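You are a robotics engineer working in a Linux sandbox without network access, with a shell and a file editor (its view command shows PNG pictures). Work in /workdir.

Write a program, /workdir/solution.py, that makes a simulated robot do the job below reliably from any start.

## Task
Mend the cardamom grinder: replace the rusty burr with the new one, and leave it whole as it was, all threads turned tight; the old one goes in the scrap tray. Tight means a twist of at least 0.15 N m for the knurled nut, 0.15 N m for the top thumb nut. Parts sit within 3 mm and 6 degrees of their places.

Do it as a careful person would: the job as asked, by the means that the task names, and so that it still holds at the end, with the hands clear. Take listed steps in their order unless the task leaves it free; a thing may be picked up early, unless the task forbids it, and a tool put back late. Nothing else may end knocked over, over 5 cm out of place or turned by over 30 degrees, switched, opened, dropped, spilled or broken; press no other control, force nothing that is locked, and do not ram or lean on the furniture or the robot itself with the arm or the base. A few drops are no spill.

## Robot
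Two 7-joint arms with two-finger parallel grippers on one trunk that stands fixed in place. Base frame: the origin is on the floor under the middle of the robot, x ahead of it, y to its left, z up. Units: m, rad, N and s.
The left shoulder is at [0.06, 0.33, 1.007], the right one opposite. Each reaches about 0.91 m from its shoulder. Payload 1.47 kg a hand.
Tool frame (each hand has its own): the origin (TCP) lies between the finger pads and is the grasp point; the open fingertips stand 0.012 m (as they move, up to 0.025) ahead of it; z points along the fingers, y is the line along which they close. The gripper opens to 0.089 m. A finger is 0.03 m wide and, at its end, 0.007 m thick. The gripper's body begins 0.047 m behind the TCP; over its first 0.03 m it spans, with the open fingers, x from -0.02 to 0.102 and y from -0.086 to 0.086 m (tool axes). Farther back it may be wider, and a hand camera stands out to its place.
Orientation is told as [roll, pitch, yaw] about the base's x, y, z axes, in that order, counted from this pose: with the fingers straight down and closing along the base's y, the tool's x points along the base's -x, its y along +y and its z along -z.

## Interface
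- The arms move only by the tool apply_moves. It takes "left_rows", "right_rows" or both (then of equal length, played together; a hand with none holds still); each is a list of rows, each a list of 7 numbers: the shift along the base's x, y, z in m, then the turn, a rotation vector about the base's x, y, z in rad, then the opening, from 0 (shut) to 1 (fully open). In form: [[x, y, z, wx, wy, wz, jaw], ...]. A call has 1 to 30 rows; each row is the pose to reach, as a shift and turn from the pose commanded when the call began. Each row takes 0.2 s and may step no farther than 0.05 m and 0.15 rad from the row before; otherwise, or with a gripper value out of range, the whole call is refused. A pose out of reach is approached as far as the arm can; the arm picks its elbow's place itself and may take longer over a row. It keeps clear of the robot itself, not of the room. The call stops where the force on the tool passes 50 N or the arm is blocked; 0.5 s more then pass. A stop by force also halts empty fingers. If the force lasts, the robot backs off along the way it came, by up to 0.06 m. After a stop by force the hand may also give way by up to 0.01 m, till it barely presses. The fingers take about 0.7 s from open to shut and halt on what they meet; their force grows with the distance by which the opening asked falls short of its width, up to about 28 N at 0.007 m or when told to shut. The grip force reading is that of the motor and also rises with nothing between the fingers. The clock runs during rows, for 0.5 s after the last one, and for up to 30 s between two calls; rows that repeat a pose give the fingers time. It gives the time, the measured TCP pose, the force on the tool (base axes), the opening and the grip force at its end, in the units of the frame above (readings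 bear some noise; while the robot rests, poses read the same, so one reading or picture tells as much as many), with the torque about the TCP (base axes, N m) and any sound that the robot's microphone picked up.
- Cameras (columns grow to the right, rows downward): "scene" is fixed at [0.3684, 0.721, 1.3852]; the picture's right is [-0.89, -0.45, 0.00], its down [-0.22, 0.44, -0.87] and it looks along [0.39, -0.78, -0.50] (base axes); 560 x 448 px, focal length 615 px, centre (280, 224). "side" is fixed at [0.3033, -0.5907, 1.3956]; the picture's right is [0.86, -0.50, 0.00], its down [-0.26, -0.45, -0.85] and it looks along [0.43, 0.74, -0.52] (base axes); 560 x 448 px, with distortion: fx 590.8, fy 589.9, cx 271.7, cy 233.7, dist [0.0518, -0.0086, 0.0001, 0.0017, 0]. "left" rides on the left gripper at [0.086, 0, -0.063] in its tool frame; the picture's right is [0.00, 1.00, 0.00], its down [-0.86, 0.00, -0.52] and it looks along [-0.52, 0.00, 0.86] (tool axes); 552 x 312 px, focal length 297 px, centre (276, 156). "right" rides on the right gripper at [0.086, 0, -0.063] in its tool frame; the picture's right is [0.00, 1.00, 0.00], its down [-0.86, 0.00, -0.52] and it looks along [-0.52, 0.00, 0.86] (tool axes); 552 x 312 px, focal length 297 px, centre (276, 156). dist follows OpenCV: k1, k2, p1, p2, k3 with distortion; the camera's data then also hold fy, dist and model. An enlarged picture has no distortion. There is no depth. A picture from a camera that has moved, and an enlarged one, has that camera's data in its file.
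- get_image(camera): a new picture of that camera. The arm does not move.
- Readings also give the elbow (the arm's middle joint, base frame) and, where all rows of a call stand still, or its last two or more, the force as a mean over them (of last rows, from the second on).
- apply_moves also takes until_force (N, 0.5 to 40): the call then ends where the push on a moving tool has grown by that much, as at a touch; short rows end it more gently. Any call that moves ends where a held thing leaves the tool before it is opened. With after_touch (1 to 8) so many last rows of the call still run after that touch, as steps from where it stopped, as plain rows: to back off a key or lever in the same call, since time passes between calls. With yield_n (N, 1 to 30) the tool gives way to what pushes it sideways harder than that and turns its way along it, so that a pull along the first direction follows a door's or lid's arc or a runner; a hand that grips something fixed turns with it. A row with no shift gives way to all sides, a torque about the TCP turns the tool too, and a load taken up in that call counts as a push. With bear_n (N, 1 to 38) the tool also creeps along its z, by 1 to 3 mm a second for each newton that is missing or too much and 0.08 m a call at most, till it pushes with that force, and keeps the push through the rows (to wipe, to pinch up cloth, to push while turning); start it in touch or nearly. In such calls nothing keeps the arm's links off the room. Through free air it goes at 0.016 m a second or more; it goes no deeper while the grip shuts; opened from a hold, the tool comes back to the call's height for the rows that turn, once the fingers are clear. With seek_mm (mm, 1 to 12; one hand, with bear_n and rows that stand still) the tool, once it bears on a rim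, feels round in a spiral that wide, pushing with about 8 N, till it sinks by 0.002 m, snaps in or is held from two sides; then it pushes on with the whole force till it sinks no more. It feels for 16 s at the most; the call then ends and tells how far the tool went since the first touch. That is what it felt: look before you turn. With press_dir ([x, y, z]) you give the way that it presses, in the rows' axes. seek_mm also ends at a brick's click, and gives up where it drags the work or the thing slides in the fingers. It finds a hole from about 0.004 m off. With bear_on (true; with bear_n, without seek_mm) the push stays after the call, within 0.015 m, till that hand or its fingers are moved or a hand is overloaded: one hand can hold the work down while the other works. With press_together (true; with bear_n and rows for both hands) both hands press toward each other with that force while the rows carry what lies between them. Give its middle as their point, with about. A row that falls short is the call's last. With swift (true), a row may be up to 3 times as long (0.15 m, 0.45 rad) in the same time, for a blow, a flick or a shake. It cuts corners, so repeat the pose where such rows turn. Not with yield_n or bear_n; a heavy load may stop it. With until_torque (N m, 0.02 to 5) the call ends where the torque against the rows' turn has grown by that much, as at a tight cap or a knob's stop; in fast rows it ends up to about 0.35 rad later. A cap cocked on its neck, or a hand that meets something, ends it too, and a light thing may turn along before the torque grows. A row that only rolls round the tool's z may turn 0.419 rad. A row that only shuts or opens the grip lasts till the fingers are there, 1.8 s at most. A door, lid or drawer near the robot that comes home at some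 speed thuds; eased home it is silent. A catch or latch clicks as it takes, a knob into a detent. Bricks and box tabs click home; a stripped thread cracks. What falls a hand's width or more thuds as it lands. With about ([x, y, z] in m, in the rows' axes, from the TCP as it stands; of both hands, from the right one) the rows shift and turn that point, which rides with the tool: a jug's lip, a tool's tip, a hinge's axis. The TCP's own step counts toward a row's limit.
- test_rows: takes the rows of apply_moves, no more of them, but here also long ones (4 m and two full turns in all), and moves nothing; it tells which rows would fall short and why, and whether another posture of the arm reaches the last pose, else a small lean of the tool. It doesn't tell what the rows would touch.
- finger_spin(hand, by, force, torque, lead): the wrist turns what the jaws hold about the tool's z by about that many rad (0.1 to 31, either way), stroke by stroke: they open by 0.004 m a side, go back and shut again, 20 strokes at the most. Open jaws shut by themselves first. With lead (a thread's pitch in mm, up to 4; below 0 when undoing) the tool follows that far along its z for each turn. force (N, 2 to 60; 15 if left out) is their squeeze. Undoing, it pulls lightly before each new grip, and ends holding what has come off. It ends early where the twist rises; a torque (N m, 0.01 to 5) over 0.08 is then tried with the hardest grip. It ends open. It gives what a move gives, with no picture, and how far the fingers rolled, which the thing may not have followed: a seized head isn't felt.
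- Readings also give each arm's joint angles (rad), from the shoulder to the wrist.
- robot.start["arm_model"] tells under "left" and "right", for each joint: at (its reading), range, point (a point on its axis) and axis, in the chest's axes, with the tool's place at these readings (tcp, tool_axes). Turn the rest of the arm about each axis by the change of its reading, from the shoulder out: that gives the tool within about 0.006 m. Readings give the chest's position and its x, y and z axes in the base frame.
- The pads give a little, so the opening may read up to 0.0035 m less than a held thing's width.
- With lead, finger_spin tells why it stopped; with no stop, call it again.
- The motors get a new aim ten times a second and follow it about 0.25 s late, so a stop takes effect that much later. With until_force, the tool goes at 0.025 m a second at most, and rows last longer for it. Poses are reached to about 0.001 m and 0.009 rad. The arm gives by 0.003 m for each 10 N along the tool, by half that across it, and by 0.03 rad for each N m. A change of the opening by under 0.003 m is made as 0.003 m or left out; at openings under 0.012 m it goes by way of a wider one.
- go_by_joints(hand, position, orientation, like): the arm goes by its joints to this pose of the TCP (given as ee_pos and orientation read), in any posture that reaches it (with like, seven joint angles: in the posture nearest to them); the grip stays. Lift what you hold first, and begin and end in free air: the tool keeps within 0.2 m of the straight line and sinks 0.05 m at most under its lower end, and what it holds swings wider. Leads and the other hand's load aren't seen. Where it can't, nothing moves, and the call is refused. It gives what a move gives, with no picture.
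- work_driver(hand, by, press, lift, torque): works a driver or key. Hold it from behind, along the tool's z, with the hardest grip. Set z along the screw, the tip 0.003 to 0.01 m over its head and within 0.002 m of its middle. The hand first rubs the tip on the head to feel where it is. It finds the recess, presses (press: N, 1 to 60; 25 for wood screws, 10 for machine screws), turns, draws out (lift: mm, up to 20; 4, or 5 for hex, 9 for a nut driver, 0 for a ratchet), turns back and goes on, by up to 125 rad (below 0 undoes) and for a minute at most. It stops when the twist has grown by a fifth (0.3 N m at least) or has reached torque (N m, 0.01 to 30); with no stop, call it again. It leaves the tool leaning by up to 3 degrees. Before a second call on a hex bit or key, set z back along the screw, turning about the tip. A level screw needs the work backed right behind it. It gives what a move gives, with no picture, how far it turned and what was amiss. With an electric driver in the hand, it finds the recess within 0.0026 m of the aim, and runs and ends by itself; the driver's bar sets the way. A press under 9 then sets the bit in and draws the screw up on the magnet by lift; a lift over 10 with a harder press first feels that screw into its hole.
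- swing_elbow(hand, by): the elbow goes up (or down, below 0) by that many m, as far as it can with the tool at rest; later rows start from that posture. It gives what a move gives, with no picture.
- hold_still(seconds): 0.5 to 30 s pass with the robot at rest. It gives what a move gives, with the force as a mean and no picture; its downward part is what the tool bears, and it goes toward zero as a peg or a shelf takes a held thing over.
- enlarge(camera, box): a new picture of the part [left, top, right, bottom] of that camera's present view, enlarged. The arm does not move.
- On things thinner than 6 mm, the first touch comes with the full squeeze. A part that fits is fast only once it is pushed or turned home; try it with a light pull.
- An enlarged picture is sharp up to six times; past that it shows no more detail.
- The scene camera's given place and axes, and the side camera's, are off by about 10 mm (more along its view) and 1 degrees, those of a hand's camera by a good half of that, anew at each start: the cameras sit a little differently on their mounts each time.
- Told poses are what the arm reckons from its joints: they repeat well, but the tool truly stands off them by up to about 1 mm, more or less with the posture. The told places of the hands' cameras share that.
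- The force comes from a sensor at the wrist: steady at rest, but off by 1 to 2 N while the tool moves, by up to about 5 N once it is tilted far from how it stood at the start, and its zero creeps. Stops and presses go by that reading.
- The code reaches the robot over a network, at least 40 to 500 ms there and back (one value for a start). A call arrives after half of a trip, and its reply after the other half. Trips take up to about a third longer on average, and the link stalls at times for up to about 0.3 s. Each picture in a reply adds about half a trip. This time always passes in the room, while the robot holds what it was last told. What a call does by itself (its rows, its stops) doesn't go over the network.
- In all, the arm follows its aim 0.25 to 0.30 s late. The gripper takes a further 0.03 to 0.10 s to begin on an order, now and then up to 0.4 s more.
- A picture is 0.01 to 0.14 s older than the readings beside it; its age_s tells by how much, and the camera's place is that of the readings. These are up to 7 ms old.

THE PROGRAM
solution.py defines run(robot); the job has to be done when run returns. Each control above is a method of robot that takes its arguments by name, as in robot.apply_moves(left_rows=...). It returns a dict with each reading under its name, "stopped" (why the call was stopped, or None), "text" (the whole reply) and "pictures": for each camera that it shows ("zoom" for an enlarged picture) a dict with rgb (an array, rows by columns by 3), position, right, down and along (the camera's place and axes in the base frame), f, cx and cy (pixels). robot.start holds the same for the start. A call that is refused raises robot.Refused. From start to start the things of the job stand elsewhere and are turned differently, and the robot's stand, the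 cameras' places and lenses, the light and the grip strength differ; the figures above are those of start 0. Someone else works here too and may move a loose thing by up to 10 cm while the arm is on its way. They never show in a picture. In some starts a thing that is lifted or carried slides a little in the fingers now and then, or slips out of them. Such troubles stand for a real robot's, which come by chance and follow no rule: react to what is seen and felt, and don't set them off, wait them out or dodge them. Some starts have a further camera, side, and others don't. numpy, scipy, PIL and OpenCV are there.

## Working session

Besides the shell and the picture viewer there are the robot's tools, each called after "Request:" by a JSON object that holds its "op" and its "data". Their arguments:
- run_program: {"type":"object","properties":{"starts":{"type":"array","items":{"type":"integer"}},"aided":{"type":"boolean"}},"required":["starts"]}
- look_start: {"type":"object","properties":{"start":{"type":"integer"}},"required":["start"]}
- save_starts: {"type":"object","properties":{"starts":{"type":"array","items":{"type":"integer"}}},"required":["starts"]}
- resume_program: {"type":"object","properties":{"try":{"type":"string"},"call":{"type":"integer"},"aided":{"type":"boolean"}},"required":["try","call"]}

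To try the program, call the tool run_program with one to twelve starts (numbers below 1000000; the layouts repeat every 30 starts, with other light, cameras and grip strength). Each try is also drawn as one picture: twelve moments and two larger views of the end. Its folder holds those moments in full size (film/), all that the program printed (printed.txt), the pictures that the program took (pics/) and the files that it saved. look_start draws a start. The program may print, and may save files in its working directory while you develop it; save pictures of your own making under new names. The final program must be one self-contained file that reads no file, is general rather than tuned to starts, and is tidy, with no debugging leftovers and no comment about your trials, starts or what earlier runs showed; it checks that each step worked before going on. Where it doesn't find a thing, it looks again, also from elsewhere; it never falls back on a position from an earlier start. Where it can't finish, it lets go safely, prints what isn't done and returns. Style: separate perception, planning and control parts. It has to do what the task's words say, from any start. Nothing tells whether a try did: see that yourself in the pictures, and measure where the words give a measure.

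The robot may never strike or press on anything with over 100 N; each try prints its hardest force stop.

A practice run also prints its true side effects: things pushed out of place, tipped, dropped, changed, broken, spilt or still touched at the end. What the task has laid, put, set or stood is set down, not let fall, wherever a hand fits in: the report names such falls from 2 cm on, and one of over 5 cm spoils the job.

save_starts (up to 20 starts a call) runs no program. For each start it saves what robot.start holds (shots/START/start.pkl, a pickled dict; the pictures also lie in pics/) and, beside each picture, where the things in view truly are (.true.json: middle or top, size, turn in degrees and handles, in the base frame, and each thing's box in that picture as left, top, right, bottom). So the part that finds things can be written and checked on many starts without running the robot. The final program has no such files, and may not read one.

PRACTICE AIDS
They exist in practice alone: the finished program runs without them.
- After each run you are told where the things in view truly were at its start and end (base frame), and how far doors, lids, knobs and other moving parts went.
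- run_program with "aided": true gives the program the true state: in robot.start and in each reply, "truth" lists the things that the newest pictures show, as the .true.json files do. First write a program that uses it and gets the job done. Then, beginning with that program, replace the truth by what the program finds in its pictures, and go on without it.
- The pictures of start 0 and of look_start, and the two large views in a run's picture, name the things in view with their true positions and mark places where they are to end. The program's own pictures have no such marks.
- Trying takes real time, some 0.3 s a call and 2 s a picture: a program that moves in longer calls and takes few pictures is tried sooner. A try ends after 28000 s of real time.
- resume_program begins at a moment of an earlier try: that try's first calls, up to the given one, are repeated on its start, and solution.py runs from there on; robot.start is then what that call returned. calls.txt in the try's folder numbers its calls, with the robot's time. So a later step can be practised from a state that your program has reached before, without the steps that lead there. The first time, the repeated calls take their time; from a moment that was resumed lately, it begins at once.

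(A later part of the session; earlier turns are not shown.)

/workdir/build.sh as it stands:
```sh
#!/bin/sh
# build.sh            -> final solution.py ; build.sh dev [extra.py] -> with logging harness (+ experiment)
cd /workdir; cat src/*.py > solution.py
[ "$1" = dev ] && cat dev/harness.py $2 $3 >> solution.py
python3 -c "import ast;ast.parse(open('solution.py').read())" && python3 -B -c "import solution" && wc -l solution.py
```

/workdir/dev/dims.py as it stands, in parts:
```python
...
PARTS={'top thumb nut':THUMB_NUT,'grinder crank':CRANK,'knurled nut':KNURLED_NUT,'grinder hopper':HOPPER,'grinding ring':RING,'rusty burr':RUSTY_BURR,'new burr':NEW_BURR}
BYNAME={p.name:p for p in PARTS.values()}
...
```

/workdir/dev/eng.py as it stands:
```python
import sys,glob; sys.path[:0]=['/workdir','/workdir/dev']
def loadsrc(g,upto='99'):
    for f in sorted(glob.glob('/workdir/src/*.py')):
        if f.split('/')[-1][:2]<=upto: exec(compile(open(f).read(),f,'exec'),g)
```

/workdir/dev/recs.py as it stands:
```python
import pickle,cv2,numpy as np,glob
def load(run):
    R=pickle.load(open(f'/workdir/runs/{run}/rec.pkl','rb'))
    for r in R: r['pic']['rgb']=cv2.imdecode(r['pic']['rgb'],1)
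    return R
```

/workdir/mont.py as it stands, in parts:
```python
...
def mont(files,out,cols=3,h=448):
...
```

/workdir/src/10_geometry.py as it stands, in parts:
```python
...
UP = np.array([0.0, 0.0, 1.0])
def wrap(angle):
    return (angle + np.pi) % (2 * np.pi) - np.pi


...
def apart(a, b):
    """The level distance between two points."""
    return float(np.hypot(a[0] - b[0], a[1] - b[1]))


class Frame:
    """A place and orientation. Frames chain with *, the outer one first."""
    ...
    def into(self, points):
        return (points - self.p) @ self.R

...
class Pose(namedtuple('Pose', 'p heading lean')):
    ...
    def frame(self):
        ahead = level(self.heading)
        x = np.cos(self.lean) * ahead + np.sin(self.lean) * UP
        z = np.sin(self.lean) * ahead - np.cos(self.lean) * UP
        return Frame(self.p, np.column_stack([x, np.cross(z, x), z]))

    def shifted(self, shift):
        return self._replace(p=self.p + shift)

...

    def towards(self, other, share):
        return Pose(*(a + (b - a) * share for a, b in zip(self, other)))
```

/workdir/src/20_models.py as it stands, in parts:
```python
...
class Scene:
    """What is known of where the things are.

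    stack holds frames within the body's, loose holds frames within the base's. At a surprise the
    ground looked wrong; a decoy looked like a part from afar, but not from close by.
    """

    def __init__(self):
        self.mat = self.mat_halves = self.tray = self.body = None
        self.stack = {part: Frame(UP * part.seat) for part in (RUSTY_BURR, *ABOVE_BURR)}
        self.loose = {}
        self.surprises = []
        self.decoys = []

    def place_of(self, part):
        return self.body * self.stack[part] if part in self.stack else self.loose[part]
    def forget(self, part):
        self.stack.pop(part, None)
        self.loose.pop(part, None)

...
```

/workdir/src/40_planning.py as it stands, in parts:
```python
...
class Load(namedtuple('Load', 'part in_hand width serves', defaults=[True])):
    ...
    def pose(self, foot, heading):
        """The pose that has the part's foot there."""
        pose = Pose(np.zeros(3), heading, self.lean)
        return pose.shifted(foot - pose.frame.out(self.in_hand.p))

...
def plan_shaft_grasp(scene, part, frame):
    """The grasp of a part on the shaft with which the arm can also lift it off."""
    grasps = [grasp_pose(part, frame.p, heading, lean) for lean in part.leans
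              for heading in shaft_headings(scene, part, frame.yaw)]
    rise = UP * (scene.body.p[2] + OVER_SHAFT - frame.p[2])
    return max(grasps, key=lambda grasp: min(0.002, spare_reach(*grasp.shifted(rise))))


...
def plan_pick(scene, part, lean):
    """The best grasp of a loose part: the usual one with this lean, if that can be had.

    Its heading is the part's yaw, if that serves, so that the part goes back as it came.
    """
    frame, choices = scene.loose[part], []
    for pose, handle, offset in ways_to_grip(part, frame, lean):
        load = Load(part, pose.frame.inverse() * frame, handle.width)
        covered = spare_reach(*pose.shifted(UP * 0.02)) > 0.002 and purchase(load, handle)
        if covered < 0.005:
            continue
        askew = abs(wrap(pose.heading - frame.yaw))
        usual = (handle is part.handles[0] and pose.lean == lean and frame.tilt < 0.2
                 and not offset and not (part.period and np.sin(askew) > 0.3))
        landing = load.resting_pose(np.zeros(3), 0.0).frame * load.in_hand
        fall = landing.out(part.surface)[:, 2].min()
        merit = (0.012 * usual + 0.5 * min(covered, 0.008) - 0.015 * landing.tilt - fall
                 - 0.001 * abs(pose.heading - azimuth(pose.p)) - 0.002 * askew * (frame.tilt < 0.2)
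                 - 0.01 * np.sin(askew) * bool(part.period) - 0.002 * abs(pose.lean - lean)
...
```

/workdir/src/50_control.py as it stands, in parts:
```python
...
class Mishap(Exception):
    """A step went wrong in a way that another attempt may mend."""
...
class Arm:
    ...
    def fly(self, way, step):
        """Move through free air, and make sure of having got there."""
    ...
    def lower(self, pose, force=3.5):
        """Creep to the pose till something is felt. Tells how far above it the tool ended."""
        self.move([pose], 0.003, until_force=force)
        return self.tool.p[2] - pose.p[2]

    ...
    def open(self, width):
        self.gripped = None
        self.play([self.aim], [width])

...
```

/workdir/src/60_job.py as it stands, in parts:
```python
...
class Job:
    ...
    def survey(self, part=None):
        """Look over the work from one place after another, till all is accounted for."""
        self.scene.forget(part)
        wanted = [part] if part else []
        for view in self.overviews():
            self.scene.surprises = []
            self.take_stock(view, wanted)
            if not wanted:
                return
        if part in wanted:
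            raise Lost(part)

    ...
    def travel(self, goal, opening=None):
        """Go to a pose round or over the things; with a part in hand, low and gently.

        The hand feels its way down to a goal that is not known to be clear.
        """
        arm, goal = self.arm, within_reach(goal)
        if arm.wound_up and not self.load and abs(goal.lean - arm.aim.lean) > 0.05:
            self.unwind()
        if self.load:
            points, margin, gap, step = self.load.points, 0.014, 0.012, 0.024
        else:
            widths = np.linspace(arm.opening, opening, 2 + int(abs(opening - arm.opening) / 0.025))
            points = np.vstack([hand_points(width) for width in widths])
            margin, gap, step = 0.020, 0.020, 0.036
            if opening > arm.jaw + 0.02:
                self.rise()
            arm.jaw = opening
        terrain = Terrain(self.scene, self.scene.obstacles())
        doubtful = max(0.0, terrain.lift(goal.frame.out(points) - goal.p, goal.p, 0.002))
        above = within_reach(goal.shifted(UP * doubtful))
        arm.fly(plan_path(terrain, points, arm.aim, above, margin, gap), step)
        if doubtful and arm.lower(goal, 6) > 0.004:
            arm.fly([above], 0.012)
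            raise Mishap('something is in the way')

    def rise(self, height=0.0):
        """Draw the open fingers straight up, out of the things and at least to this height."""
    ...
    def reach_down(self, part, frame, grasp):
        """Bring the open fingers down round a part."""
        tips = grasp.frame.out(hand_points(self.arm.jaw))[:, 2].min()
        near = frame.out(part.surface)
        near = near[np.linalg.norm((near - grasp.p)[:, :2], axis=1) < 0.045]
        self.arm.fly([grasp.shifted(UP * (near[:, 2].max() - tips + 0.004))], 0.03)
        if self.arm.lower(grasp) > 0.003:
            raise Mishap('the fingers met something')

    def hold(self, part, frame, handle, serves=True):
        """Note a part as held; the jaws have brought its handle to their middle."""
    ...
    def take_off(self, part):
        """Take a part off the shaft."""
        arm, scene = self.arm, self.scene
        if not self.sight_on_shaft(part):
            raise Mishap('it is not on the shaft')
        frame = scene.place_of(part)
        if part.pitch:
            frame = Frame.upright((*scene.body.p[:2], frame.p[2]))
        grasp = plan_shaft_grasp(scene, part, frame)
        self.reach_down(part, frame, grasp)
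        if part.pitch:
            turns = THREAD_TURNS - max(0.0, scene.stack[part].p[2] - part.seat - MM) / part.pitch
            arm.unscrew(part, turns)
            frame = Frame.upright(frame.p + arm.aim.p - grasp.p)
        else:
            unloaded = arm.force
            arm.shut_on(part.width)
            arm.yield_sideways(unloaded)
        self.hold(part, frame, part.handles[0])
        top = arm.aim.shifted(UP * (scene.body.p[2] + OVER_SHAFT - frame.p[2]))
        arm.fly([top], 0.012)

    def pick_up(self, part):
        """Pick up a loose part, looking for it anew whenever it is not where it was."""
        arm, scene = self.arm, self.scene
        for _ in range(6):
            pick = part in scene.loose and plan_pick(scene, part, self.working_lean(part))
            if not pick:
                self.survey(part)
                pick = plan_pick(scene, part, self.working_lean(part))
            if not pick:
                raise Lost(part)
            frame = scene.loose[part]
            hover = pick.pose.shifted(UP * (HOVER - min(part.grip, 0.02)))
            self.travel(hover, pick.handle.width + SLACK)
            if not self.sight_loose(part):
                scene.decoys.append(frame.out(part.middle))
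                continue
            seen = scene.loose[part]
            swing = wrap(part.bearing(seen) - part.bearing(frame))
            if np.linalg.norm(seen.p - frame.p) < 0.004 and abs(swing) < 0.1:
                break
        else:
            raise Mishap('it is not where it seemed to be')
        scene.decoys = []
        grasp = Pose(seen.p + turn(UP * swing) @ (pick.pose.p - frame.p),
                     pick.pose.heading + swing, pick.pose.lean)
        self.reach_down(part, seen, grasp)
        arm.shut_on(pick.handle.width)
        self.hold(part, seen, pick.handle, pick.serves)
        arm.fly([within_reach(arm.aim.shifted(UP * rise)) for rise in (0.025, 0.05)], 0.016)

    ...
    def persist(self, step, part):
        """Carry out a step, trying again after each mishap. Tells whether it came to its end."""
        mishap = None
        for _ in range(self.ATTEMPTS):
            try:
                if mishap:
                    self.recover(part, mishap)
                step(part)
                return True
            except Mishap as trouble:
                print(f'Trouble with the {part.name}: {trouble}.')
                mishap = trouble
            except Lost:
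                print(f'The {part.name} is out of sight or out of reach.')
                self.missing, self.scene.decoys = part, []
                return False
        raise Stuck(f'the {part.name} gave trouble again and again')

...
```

```bash
cd /workdir && cp solution.py dev/good_039.py && ls runs/039_start248/pics | grep png | tr '\n' ' '; awk '{printf "%s:%s:%s ", $1,$2,substr($4,1,1)}' runs/039_start248/calls.txt | cut -c500-; cat mont.py | head -20
```

```text
000_left.png 000_right.png 000_scene.png 000_side.png 004_zoom.png 005_zoom.png 006_zoom.png 007_zoom.png 009_zoom.png 012_zoom.png 014_zoom.png 017_zoom.png 020_zoom.png 021_zoom.png 022_zoom.png 023_zoom.png 025_zoom.png 026_zoom.png 027_zoom.png 028_zoom.png 031_zoom.png 032_zoom.png 033_zoom.png 034_zoom.png 037_zoom.png 038_zoom.png 039_zoom.png 040_zoom.png 043_zoom.png 044_zoom.png 045_zoom.png 046_zoom.png 049_zoom.png 086_zoom.png 089_zoom.png 090_zoom.png 091_zoom.png 092_zoom.png 100_zoom.png 101_zoom.png 102_zoom.png 103_zoom.png 111_zoom.png 112_zoom.png 113_zoom.png 114_zoom.png 122_zoom.png 123_zoom.png 124_zoom.png 125_zoom.png 133_zoom.png 134_zoom.png 135_zoom.png 136_zoom.png 143_zoom.png 144_zoom.png 145_zoom.png 146_zoom.png 1.1:a 53:92.0:a 54:93.0:a 55:96.5:a 56:101.2:a 57:104.8:a 58:109.5:a 59:113.1:a 60:117.8:a 61:121.3:a 62:123.1:a 63:124.0:a 64:129.5:a 65:130.8:a 66:131.8:a 67:134.0:a 68:134.2:e 69:137.3:a 70:137.5:e 71:137.7:e 72:138.0:e 73:138.3:e 74:144.8:a 75:151.7:a 76:153.8:a 77:155.0:a 78:160.5:a 79:160.7:e 80:161.1:e 81:161.4:e 82:161.7:e 83:166.9:a 84:173.9:a 85:176.1:a 86:177.2:a 87:182.0:a 88:182.2:e 89:182.5:e 90:182.8:e 91:183.0:e 92:188.6:a 93:195.6:a 94:198.0:a 95:199.1:a 96:203.9:a 97:204.1:e 98:204.4:e 99:204.6:e 100:204.9:e 101:210.2:a 102:217.2:a 103:219.6:a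 104:220.7:a 105:225.7:a 106:225.8:e 107:226.1:e 108:226.4:e 109:226.7:e 110:232.2:a 111:239.2:a 112:241.6:a 113:242.7:a 114:247.5:a 115:247.7:e 116:247.9:e 117:248.2:e 118:248.5:e 119:254.5:a 120:261.3:a 121:262.7:a 122:264.9:a 123:266.0:a 124:270.7:a 
import sys,cv2,numpy as np
def mont(files,out,cols=3,h=448):
    ims=[cv2.imread(f) if isinstance(f,str) else f for f in files]
    ims=[cv2.resize(i,(int(i.shape[1]*h/i.shape[0]),h),interpolation=cv2.INTER_CUBIC if h>i.shape[0] else cv2.INTER_AREA) for i in ims]
    w=max(i.shape[1] for i in ims)
    rows=(len(ims)+cols-1)//cols
    M=np.zeros((rows*h,cols*w,3),np.uint8)
    for k,i in enumerate(ims):
        i=i.copy()
        if isinstance(files[k],str): cv2.putText(i,files[k].split('/')[-1],(3,12),0,.4,(0,255,255))
        M[k//cols*h:k//cols*h+h,k%cols*w:k%cols*w+i.shape[1]]=i
    cv2.imwrite(out,M)
if __name__=='__main__':
    mont(sys.argv[4:],sys.argv[1],int(sys.argv[2]),int(sys.argv[3]))
```

View /workdir/runs/039_start248/film.png

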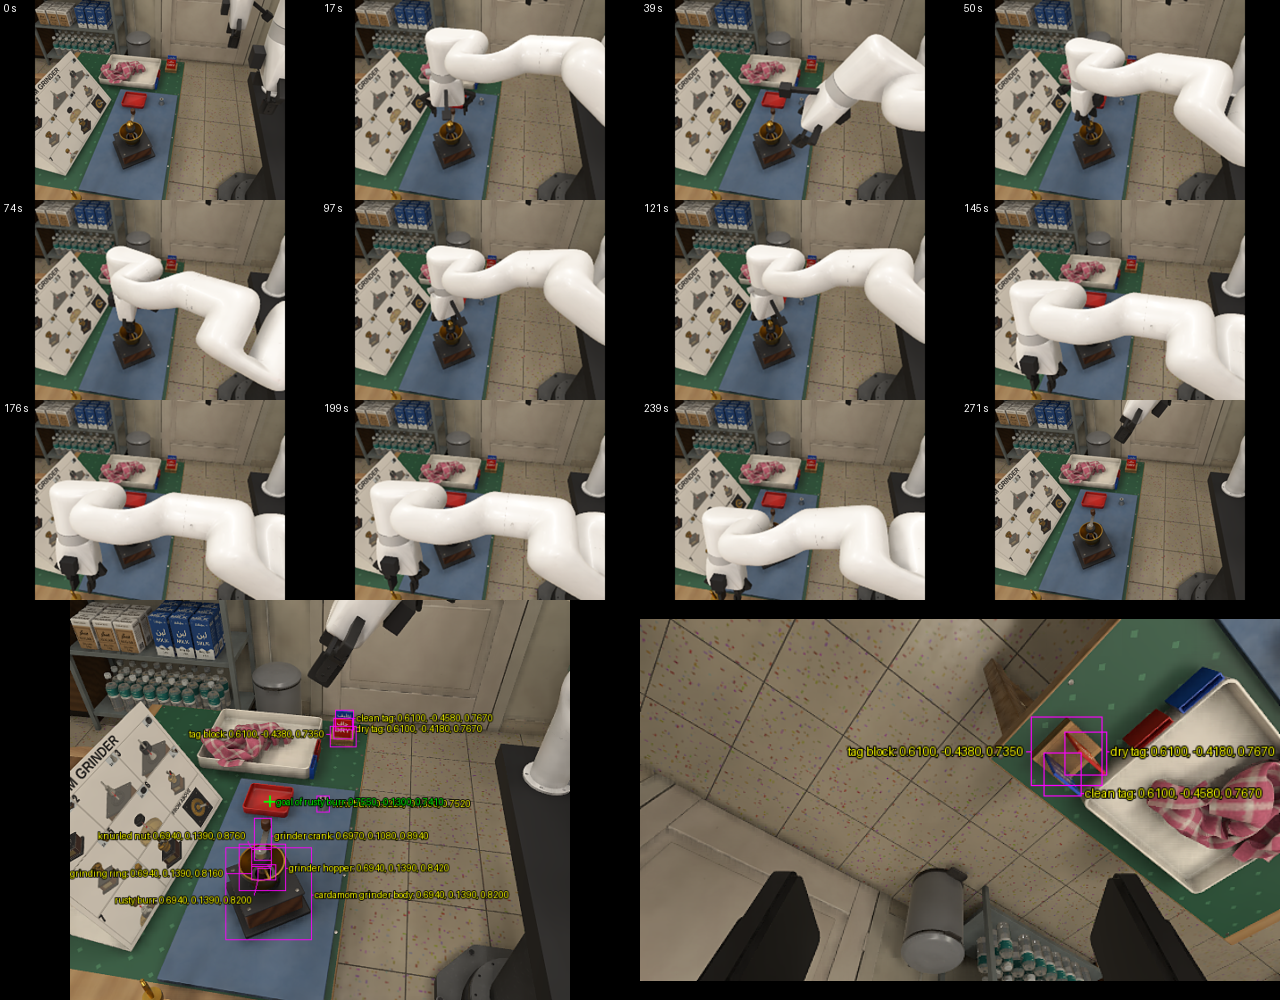

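```bash
cd /workdir && python3 - <<'E'
import cv2,numpy as np
from mont import mont
def mo(ns):
    t=[cv2.imread(f'runs/039_start248/pics/{n:03d}_zoom.png') for n in ns]
    return np.vstack([np.hstack(t[:2]),np.hstack(t[2:])])
mont([mo([20,21,22,23]),mo([89,90,91,92]),mo([25,26,27,28]),mo([37,38,39,40])],'m.png',2,400)
E
```

```text
(no output)
```

View /workdir/m.png

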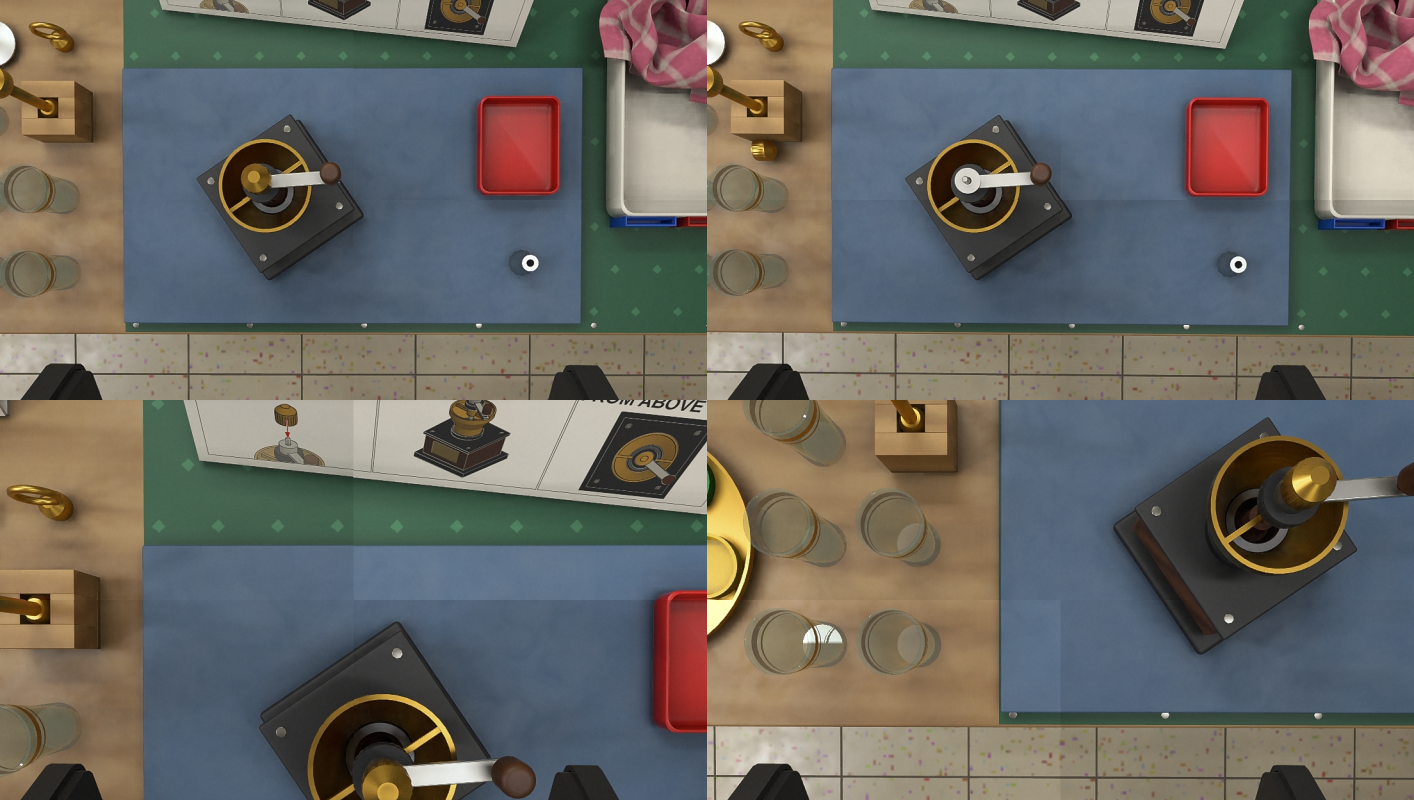

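```bash
cd /workdir/dev && cat x_slip.py; cat > t_fall.py <<'E'
"every slip in the logs: where it left the fingers, where it came to rest (relative to the grinder), how far off the mat"
from dims import *
import re,glob,os
NAME={v:k for k,v in PARTS.items()}
rows=[]
for d in sorted(glob.glob('/workdir/runs/0[23]*')):
    run=os.path.basename(d)
    try: L=open(d+'/log.txt').read().split('\n')
    except: continue
    if not any('it left the f' in l for l in L): continue
    try: R=load(run)
    except Exception: continue
    last=0; p=None; inj=None; step=''
    for k,l in enumerate(L):
        if l.startswith('##'): step=l.split()[1]
        m=re.match(r'\d+ pic(\d+) ',l)
        if m: last=int(m[1])
        m=re.match(r'\d+ t=\S+ (\S+) .*?p=(\[.*?\])',l)
        if m: p=np.array(eval(m[2])); where=m[1].split('>')[-2:]
        if 'INJ drop' in l: inj=k
        m=re.match(r'Trouble with the (.*): it left',l)
        if m:
            n=NAME[BYNAME[m[1]]]; i=min(last+5,len(R)-1)
            if n not in R[i]['T'] or not R[i].get('body'): continue
            t=R[i]['T'][n]; b=np.array(R[i]['body'][0]); mat=Frame(*R[i]['mat']); c=np.array(t['centre'])
            off=(np.abs(mat.into(c)[:2])-R[i]['halves']).max()
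            rows.append((m[1],inj is not None and k-inj<6,run,step,'>'.join(where),p-b,c-b,t['tilt'],off))
pickle.dump(rows,open('/tmp/falls.pkl','wb'))
for n,inj,run,step,where,p,c,tilt,off in sorted(rows,key=lambda r:(r[0],r[1],r[5][2])):
    if 'nut' in n: print(n[:5],'inj ' if inj else 'REAL',run[:3]+run[9:],step[:3],np.round(p*100).astype(int).tolist(),np.round(c*100).astype(int).tolist(),tilt,'OFF' if off>0 else '')
E
python3 t_fall.py
```

```text
# ---- practice only: let parts go in mid-carry
_P, _MAX, _SALT = 0.2, 3, 2
class Slippy:
    def __init__(s, r, spy):
        s.r, s.spy, s.left = r, spy, _MAX
        s.rng = np.random.default_rng([_SALT, int(r.start['pictures']['left']['rgb'].sum())])
    def __getattr__(s, n): return getattr(s.r, n)
    def apply_moves(s, **k):
        j = s.spy.job; rows = k.get('left_rows')
        if rows and j.load and j.arm.gripped and len(rows) >= 5 and len(k) == 1 and 'travel' in s.spy.where() and s.left and s.rng.random() < _P:
            i = s.rng.integers(0, len(rows) - 2); s.left -= 1
            rows = [list(r) for r in rows[:i + 3]]
            for r in rows[i:]: r[6] = (j.load.width + 0.006) / 0.089
            print(f'The INJ drop {j.load.part.name} at', np.round(j.arm.aim.p + rows[i + 1][:3] - j.scene.body.p, 2))
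            s.r.apply_moves(left_rows=rows)
            r = s.r.apply_moves(left_rows=[[0] * 7]); r['stopped'] = 'injected'
            return r
        return s.r.apply_moves(**k)
_spy_init = Spy.__init__
def _spy_init2(s, robot):
    _spy_init(s, robot); s.r = Slippy(robot, s)
Spy.__init__ = _spy_init2
knurl REAL 036236 fit [11, -4, 8] [11, -4, 1] 0 
knurl REAL 036236 fit [11, -4, 8] [11, -4, 1] 0 
knurl REAL 034137 fit [7, 13, 8] [7, 14, 1] 0 
knurl REAL 033136 rem [0, 0, 20] [-6, 14, 1] 0 
knurl REAL 034137 fit [2, 4, 20] [3, 5, 7] 0 
knurl inj  030124 rem [-1, 12, 6] [-1, 10, 1] 0 
knurl inj  033143 fit [3, 13, 9] [5, 19, 1] 0 
knurl inj  033141 rem [3, 14, 9] [2, 11, 1] 0 
knurl inj  030114 rem [0, 13, 9] [0, 11, 1] 0 
knurl inj  034149 fit [-1, 17, 9] [-1, 14, 1] 0 
knurl inj  030120 rem [-12, 7, 9] [-10, 6, 0] 0 
knurl inj  034132 rem [-6, 11, 9] [-5, 10, 1] 0 
knurl inj  030119 rem [0, -10, 11] [-3, -15, 1] 0 
knurl inj  034147 rem [3, 7, 15] [10, 2, 0] 180 
knurl inj  034149 fit [0, 6, 17] [0, 10, 1] 0 
knurl inj  034144 rem [0, 4, 17] [1, 2, 11] 97 
knurl inj  033142 fit [3, 3, 19] [2, 8, 1] 0 
knurl inj  034149 fit [0, 0, 21] [3, 8, 1] 0 
thumb REAL 034145 fit [0, 19, 8] [0, 20, 1] 0 
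thumb REAL 030124 rem [2, 17, 8] [2, 17, 1] 0 
thumb REAL 034133 fit [5, 12, 8] [5, 14, 1] 0 
thumb REAL 026101 fit [-7, -16, 8] [-8, -16, 1] 0 
thumb REAL 033133 rem [3, 11, 10] [2, 11, 1] 139 
thumb REAL 027107 rem [-3, -5, 21] [-13, -21, -73] 180 
thumb inj  033132 rem [6, 11, 5] [5, 10, 1] 0 
thumb inj  034145 rem [-1, 19, 8] [3, 14, 1] 0 
thumb inj  033135 rem [3, 11, 9] [2, 9, 1] 0 
thumb inj  034145 rem [-2, 17, 9] [-2, 14, 1] 0 
thumb inj  030120 rem [-3, 15, 9] [-2, 13, 1] 0 
thumb inj  030124 rem [2, 15, 9] [2, 17, 1] 0 
thumb inj  033142 fit [3, 8, 13] [4, 11, 1] 0 
thumb inj  030121 rem [2, 5, 16] [1, 2, 11] 88 
thumb inj  034148 rem [1, 6, 16] [0, 3, 14] 15 
thumb inj  034139 rem [-1, 5, 17] [-2, 1, 11] 125 
thumb inj  033139 rem [-1, 5, 17] [-1, 2, 11] 88 
thumb inj  034133 fit [2, 5, 18] [7, 16, 1] 0 
thumb inj  030124 rem [1, 4, 20] [8, 26, 0] 0 OFF
```

```bash
cd /workdir && python3 - <<'E'
import sys; sys.path.insert(0,'/workdir/dev'); from ed import *
sub(M,"""    ground looked wrong; a decoy looked like a part from afar, but not from close by.
""","""    ground looked wrong; a decoy looked like a part from afar, but not from close by. On its way
    down to a barred pose the hand met something.
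""")
sub(M,"""        self.decoys = []

""","""        self.decoys, self.barred = [], []

    def clear_doubts(self):
        self.decoys, self.barred = [], []

    def bars(self, pose):
        return any(pose.resembles(other) for other in self.barred)

""")
sub(G,"""    def towards(self, other, share):
""","""    def resembles(self, other):
        \"\"\"Whether the hand comes down to both poses in much the same way.\"\"\"
        turned = np.hypot(wrap(self.heading - other.heading), 2 * (self.lean - other.lean))
        return apart(self.p, other.p) < 0.04 and turned < 0.7

    def towards(self, other, share):
""")
sub(P,"""        if covered < 0.005:
""","""        if covered < 0.005 or scene.bars(pose):
""")
sub(J,"""            arm.fly([above], 0.012)
            raise Mishap('something is in the way')
""","""            arm.fly([above], 0.012)
            self.scene.barred.append(goal)
            raise Mishap('something is in the way')
""")
sub(J,"""        if self.arm.lower(grasp) > 0.003:
""","""        if self.arm.lower(grasp) > 0.003:
            self.scene.barred.append(grasp)
""")
sub(J,"""        self.scene.forget(part)
        if not part.period and frame.tilt < 0.2:
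""","""        self.scene.forget(part)
        self.scene.clear_doubts()
        if not part.period and frame.tilt < 0.2:
""")
sub(J,"""        scene.decoys = []
""","")
sub(J,"""                self.missing, self.scene.decoys = part, []
""","""                self.missing = part
                self.scene.clear_doubts()
""")
sub(J,'''        """Take a part off the shaft."""
        arm, scene = self.arm, self.scene
''','''        """Take a part off the shaft; by its very top, if the fingers have met something there."""
        arm, scene, handle = self.arm, self.scene, part.handles[0]
''')
sub(J,"""        grasp = plan_shaft_grasp(scene, part, frame)
        self.reach_down(part, frame, grasp)
""","""        grasp = plan_shaft_grasp(scene, part, frame)
        usual = not scene.bars(grasp)
        if not usual:
            grasp = grasp.shifted(UP * (handle.high - handle.low - 0.007))
        self.reach_down(part, frame, grasp)
""")
sub(J,"""        self.hold(part, frame, part.handles[0])
""","""        self.hold(part, frame, handle, usual)
""")
E
./build.sh; sed -n 80,120p dev/harness.py; cat dev/x_yaw.py
```

```text
2236 solution.py
        for p, f in sc.loose.items(): v.erase(f.out(p.middle), p.radius + .01)
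_persist = Job.persist
def _persist2(j, step, part):
    key = f'{step.__name__} {part.name}'
    SNAPS[key] = _snap(j); print('##', key, 'call', j.arm.robot.n); return _persist(j, step, part)
Job.persist = _persist2
def run(robot):
    global AIDED
    AIDED = 'truth' in robot.start
    out = sys.stdout; sys.stdout = open('log.txt', 'w', buffering=1); np.set_printoptions(suppress=True, precision=4)
    spy = Spy(robot)
    if RESUME:
        spy.start = dict(robot.hold_still(seconds=.5), pictures=robot.get_image(camera='left')['pictures']); spy.n = 2; Job.get_bearings = _restore
    init = Job.__init__
    def init2(self, r): spy.job = self; init(self, r)
    Job.__init__ = init2
    try: _run(spy); spy.diffs()
    except Exception: traceback.print_exc(file=sys.stdout); traceback.print_exc(file=out, limit=-2)
    pickle.dump(spy.rec, open('rec.pkl', 'wb')); pickle.dump(SNAPS, open('snaps.pkl', 'wb')); sys.stdout.close(); sys.stdout = out
    print(*[l[:110] for l in open('log.txt') if l.startswith(('Trouble', 'Stopped', 'Not done', 'The '))][-2:], 't =', spy.t, sep='')

# ---- practice only: fit hopper and crank askew; now and then pass the first yaw check regardless
_inj = {}
_put_on = Job.put_on
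def _put_on2(j, yaw):
    rng = _inj.setdefault('rng', np.random.default_rng(int(j.arm.robot.start['pictures']['left']['rgb'].sum())))
    p = j.load.part; off = rng.choice([-1, 1]) * rng.choice([.13, .2, .4, .9]) * bool(p.period)
    if p.period: _inj[p] = abs(off) < .21 and rng.random() < .7; print('The INJ', p.name, off, 'blind' * bool(_inj[p]))
    return _put_on(j, yaw + off)
Job.put_on = _put_on2
_ye = Job.yaw_error
def _ye2(j, part):
    e = _ye(j, part); print(f'The yaw of {part.name} {np.degrees(e):.1f}')
    return part.drag[1] if _inj.pop(part, 0) else e
Job.yaw_error = _ye2
```

```bash
cd /workdir && ls && cat build.sh && wc -l src/*.py solution.py && awk 'length>100' solution.py | wc -l && diff dev/good_039.py solution.py
```

```text
build.sh
dev
lg.sh
m.png
m2.png
m_scene.png
mont.py
pics
runs
shots
solution.py
src
start0
sum.sh
summ.py
top.txt
tr.sh
#!/bin/sh
# build.sh            -> final solution.py ; build.sh dev [extra.py] -> with logging harness (+ experiment)
cd /workdir; cat src/*.py > solution.py
[ "$1" = dev ] && cat dev/harness.py $2 $3 >> solution.py
python3 -c "import ast;ast.parse(open('solution.py').read())" && python3 -B -c "import solution" && wc -l solution.py
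   115 src/10_geometry.py
   312 src/20_models.py
   183 src/30_edges.py
   310 src/32_finding.py
   378 src/40_planning.py
   278 src/50_control.py
   660 src/60_job.py
  2236 solution.py
  4472 total
0
106a107,111
>     def resembles(self, other):
>         """Whether the hand comes down to both poses in much the same way."""
>         turned = np.hypot(wrap(self.heading - other.heading), 2 * (self.lean - other.lean))
>         return apart(self.p, other.p) < 0.04 and turned < 0.7
> 
358c363,364
<     ground looked wrong; a decoy looked like a part from afar, but not from close by.
---
>     ground looked wrong; a decoy looked like a part from afar, but not from close by. On its way
>     down to a barred pose the hand met something.
366c372,378
<         self.decoys = []
---
>         self.decoys, self.barred = [], []
> 
>     def clear_doubts(self):
>         self.decoys, self.barred = [], []
> 
>     def bars(self, pose):
>         return any(pose.resembles(other) for other in self.barred)
1181c1193
<         if covered < 0.005:
---
>         if covered < 0.005 or scene.bars(pose):
1784a1797
>             self.scene.barred.append(goal)
1819a1833
>             self.scene.barred.append(grasp)
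1824a1839
>         self.scene.clear_doubts()
1832,1833c1847,1848
<         """Take a part off the shaft."""
<         arm, scene = self.arm, self.scene
---
>         """Take a part off the shaft; by its very top, if the fingers have met something there."""
>         arm, scene, handle = self.arm, self.scene, part.handles[0]
1839a1855,1857
>         usual = not scene.bars(grasp)
>         if not usual:
>             grasp = grasp.shifted(UP * (handle.high - handle.low - 0.007))
1849c1867
<         self.hold(part, frame, part.handles[0])
---
>         self.hold(part, frame, handle, usual)
1875d1892
<         scene.decoys = []
2169c2186,2187
<                 self.missing, self.scene.decoys = part, []
---
>                 self.missing = part
>                 self.scene.clear_doubts()
```

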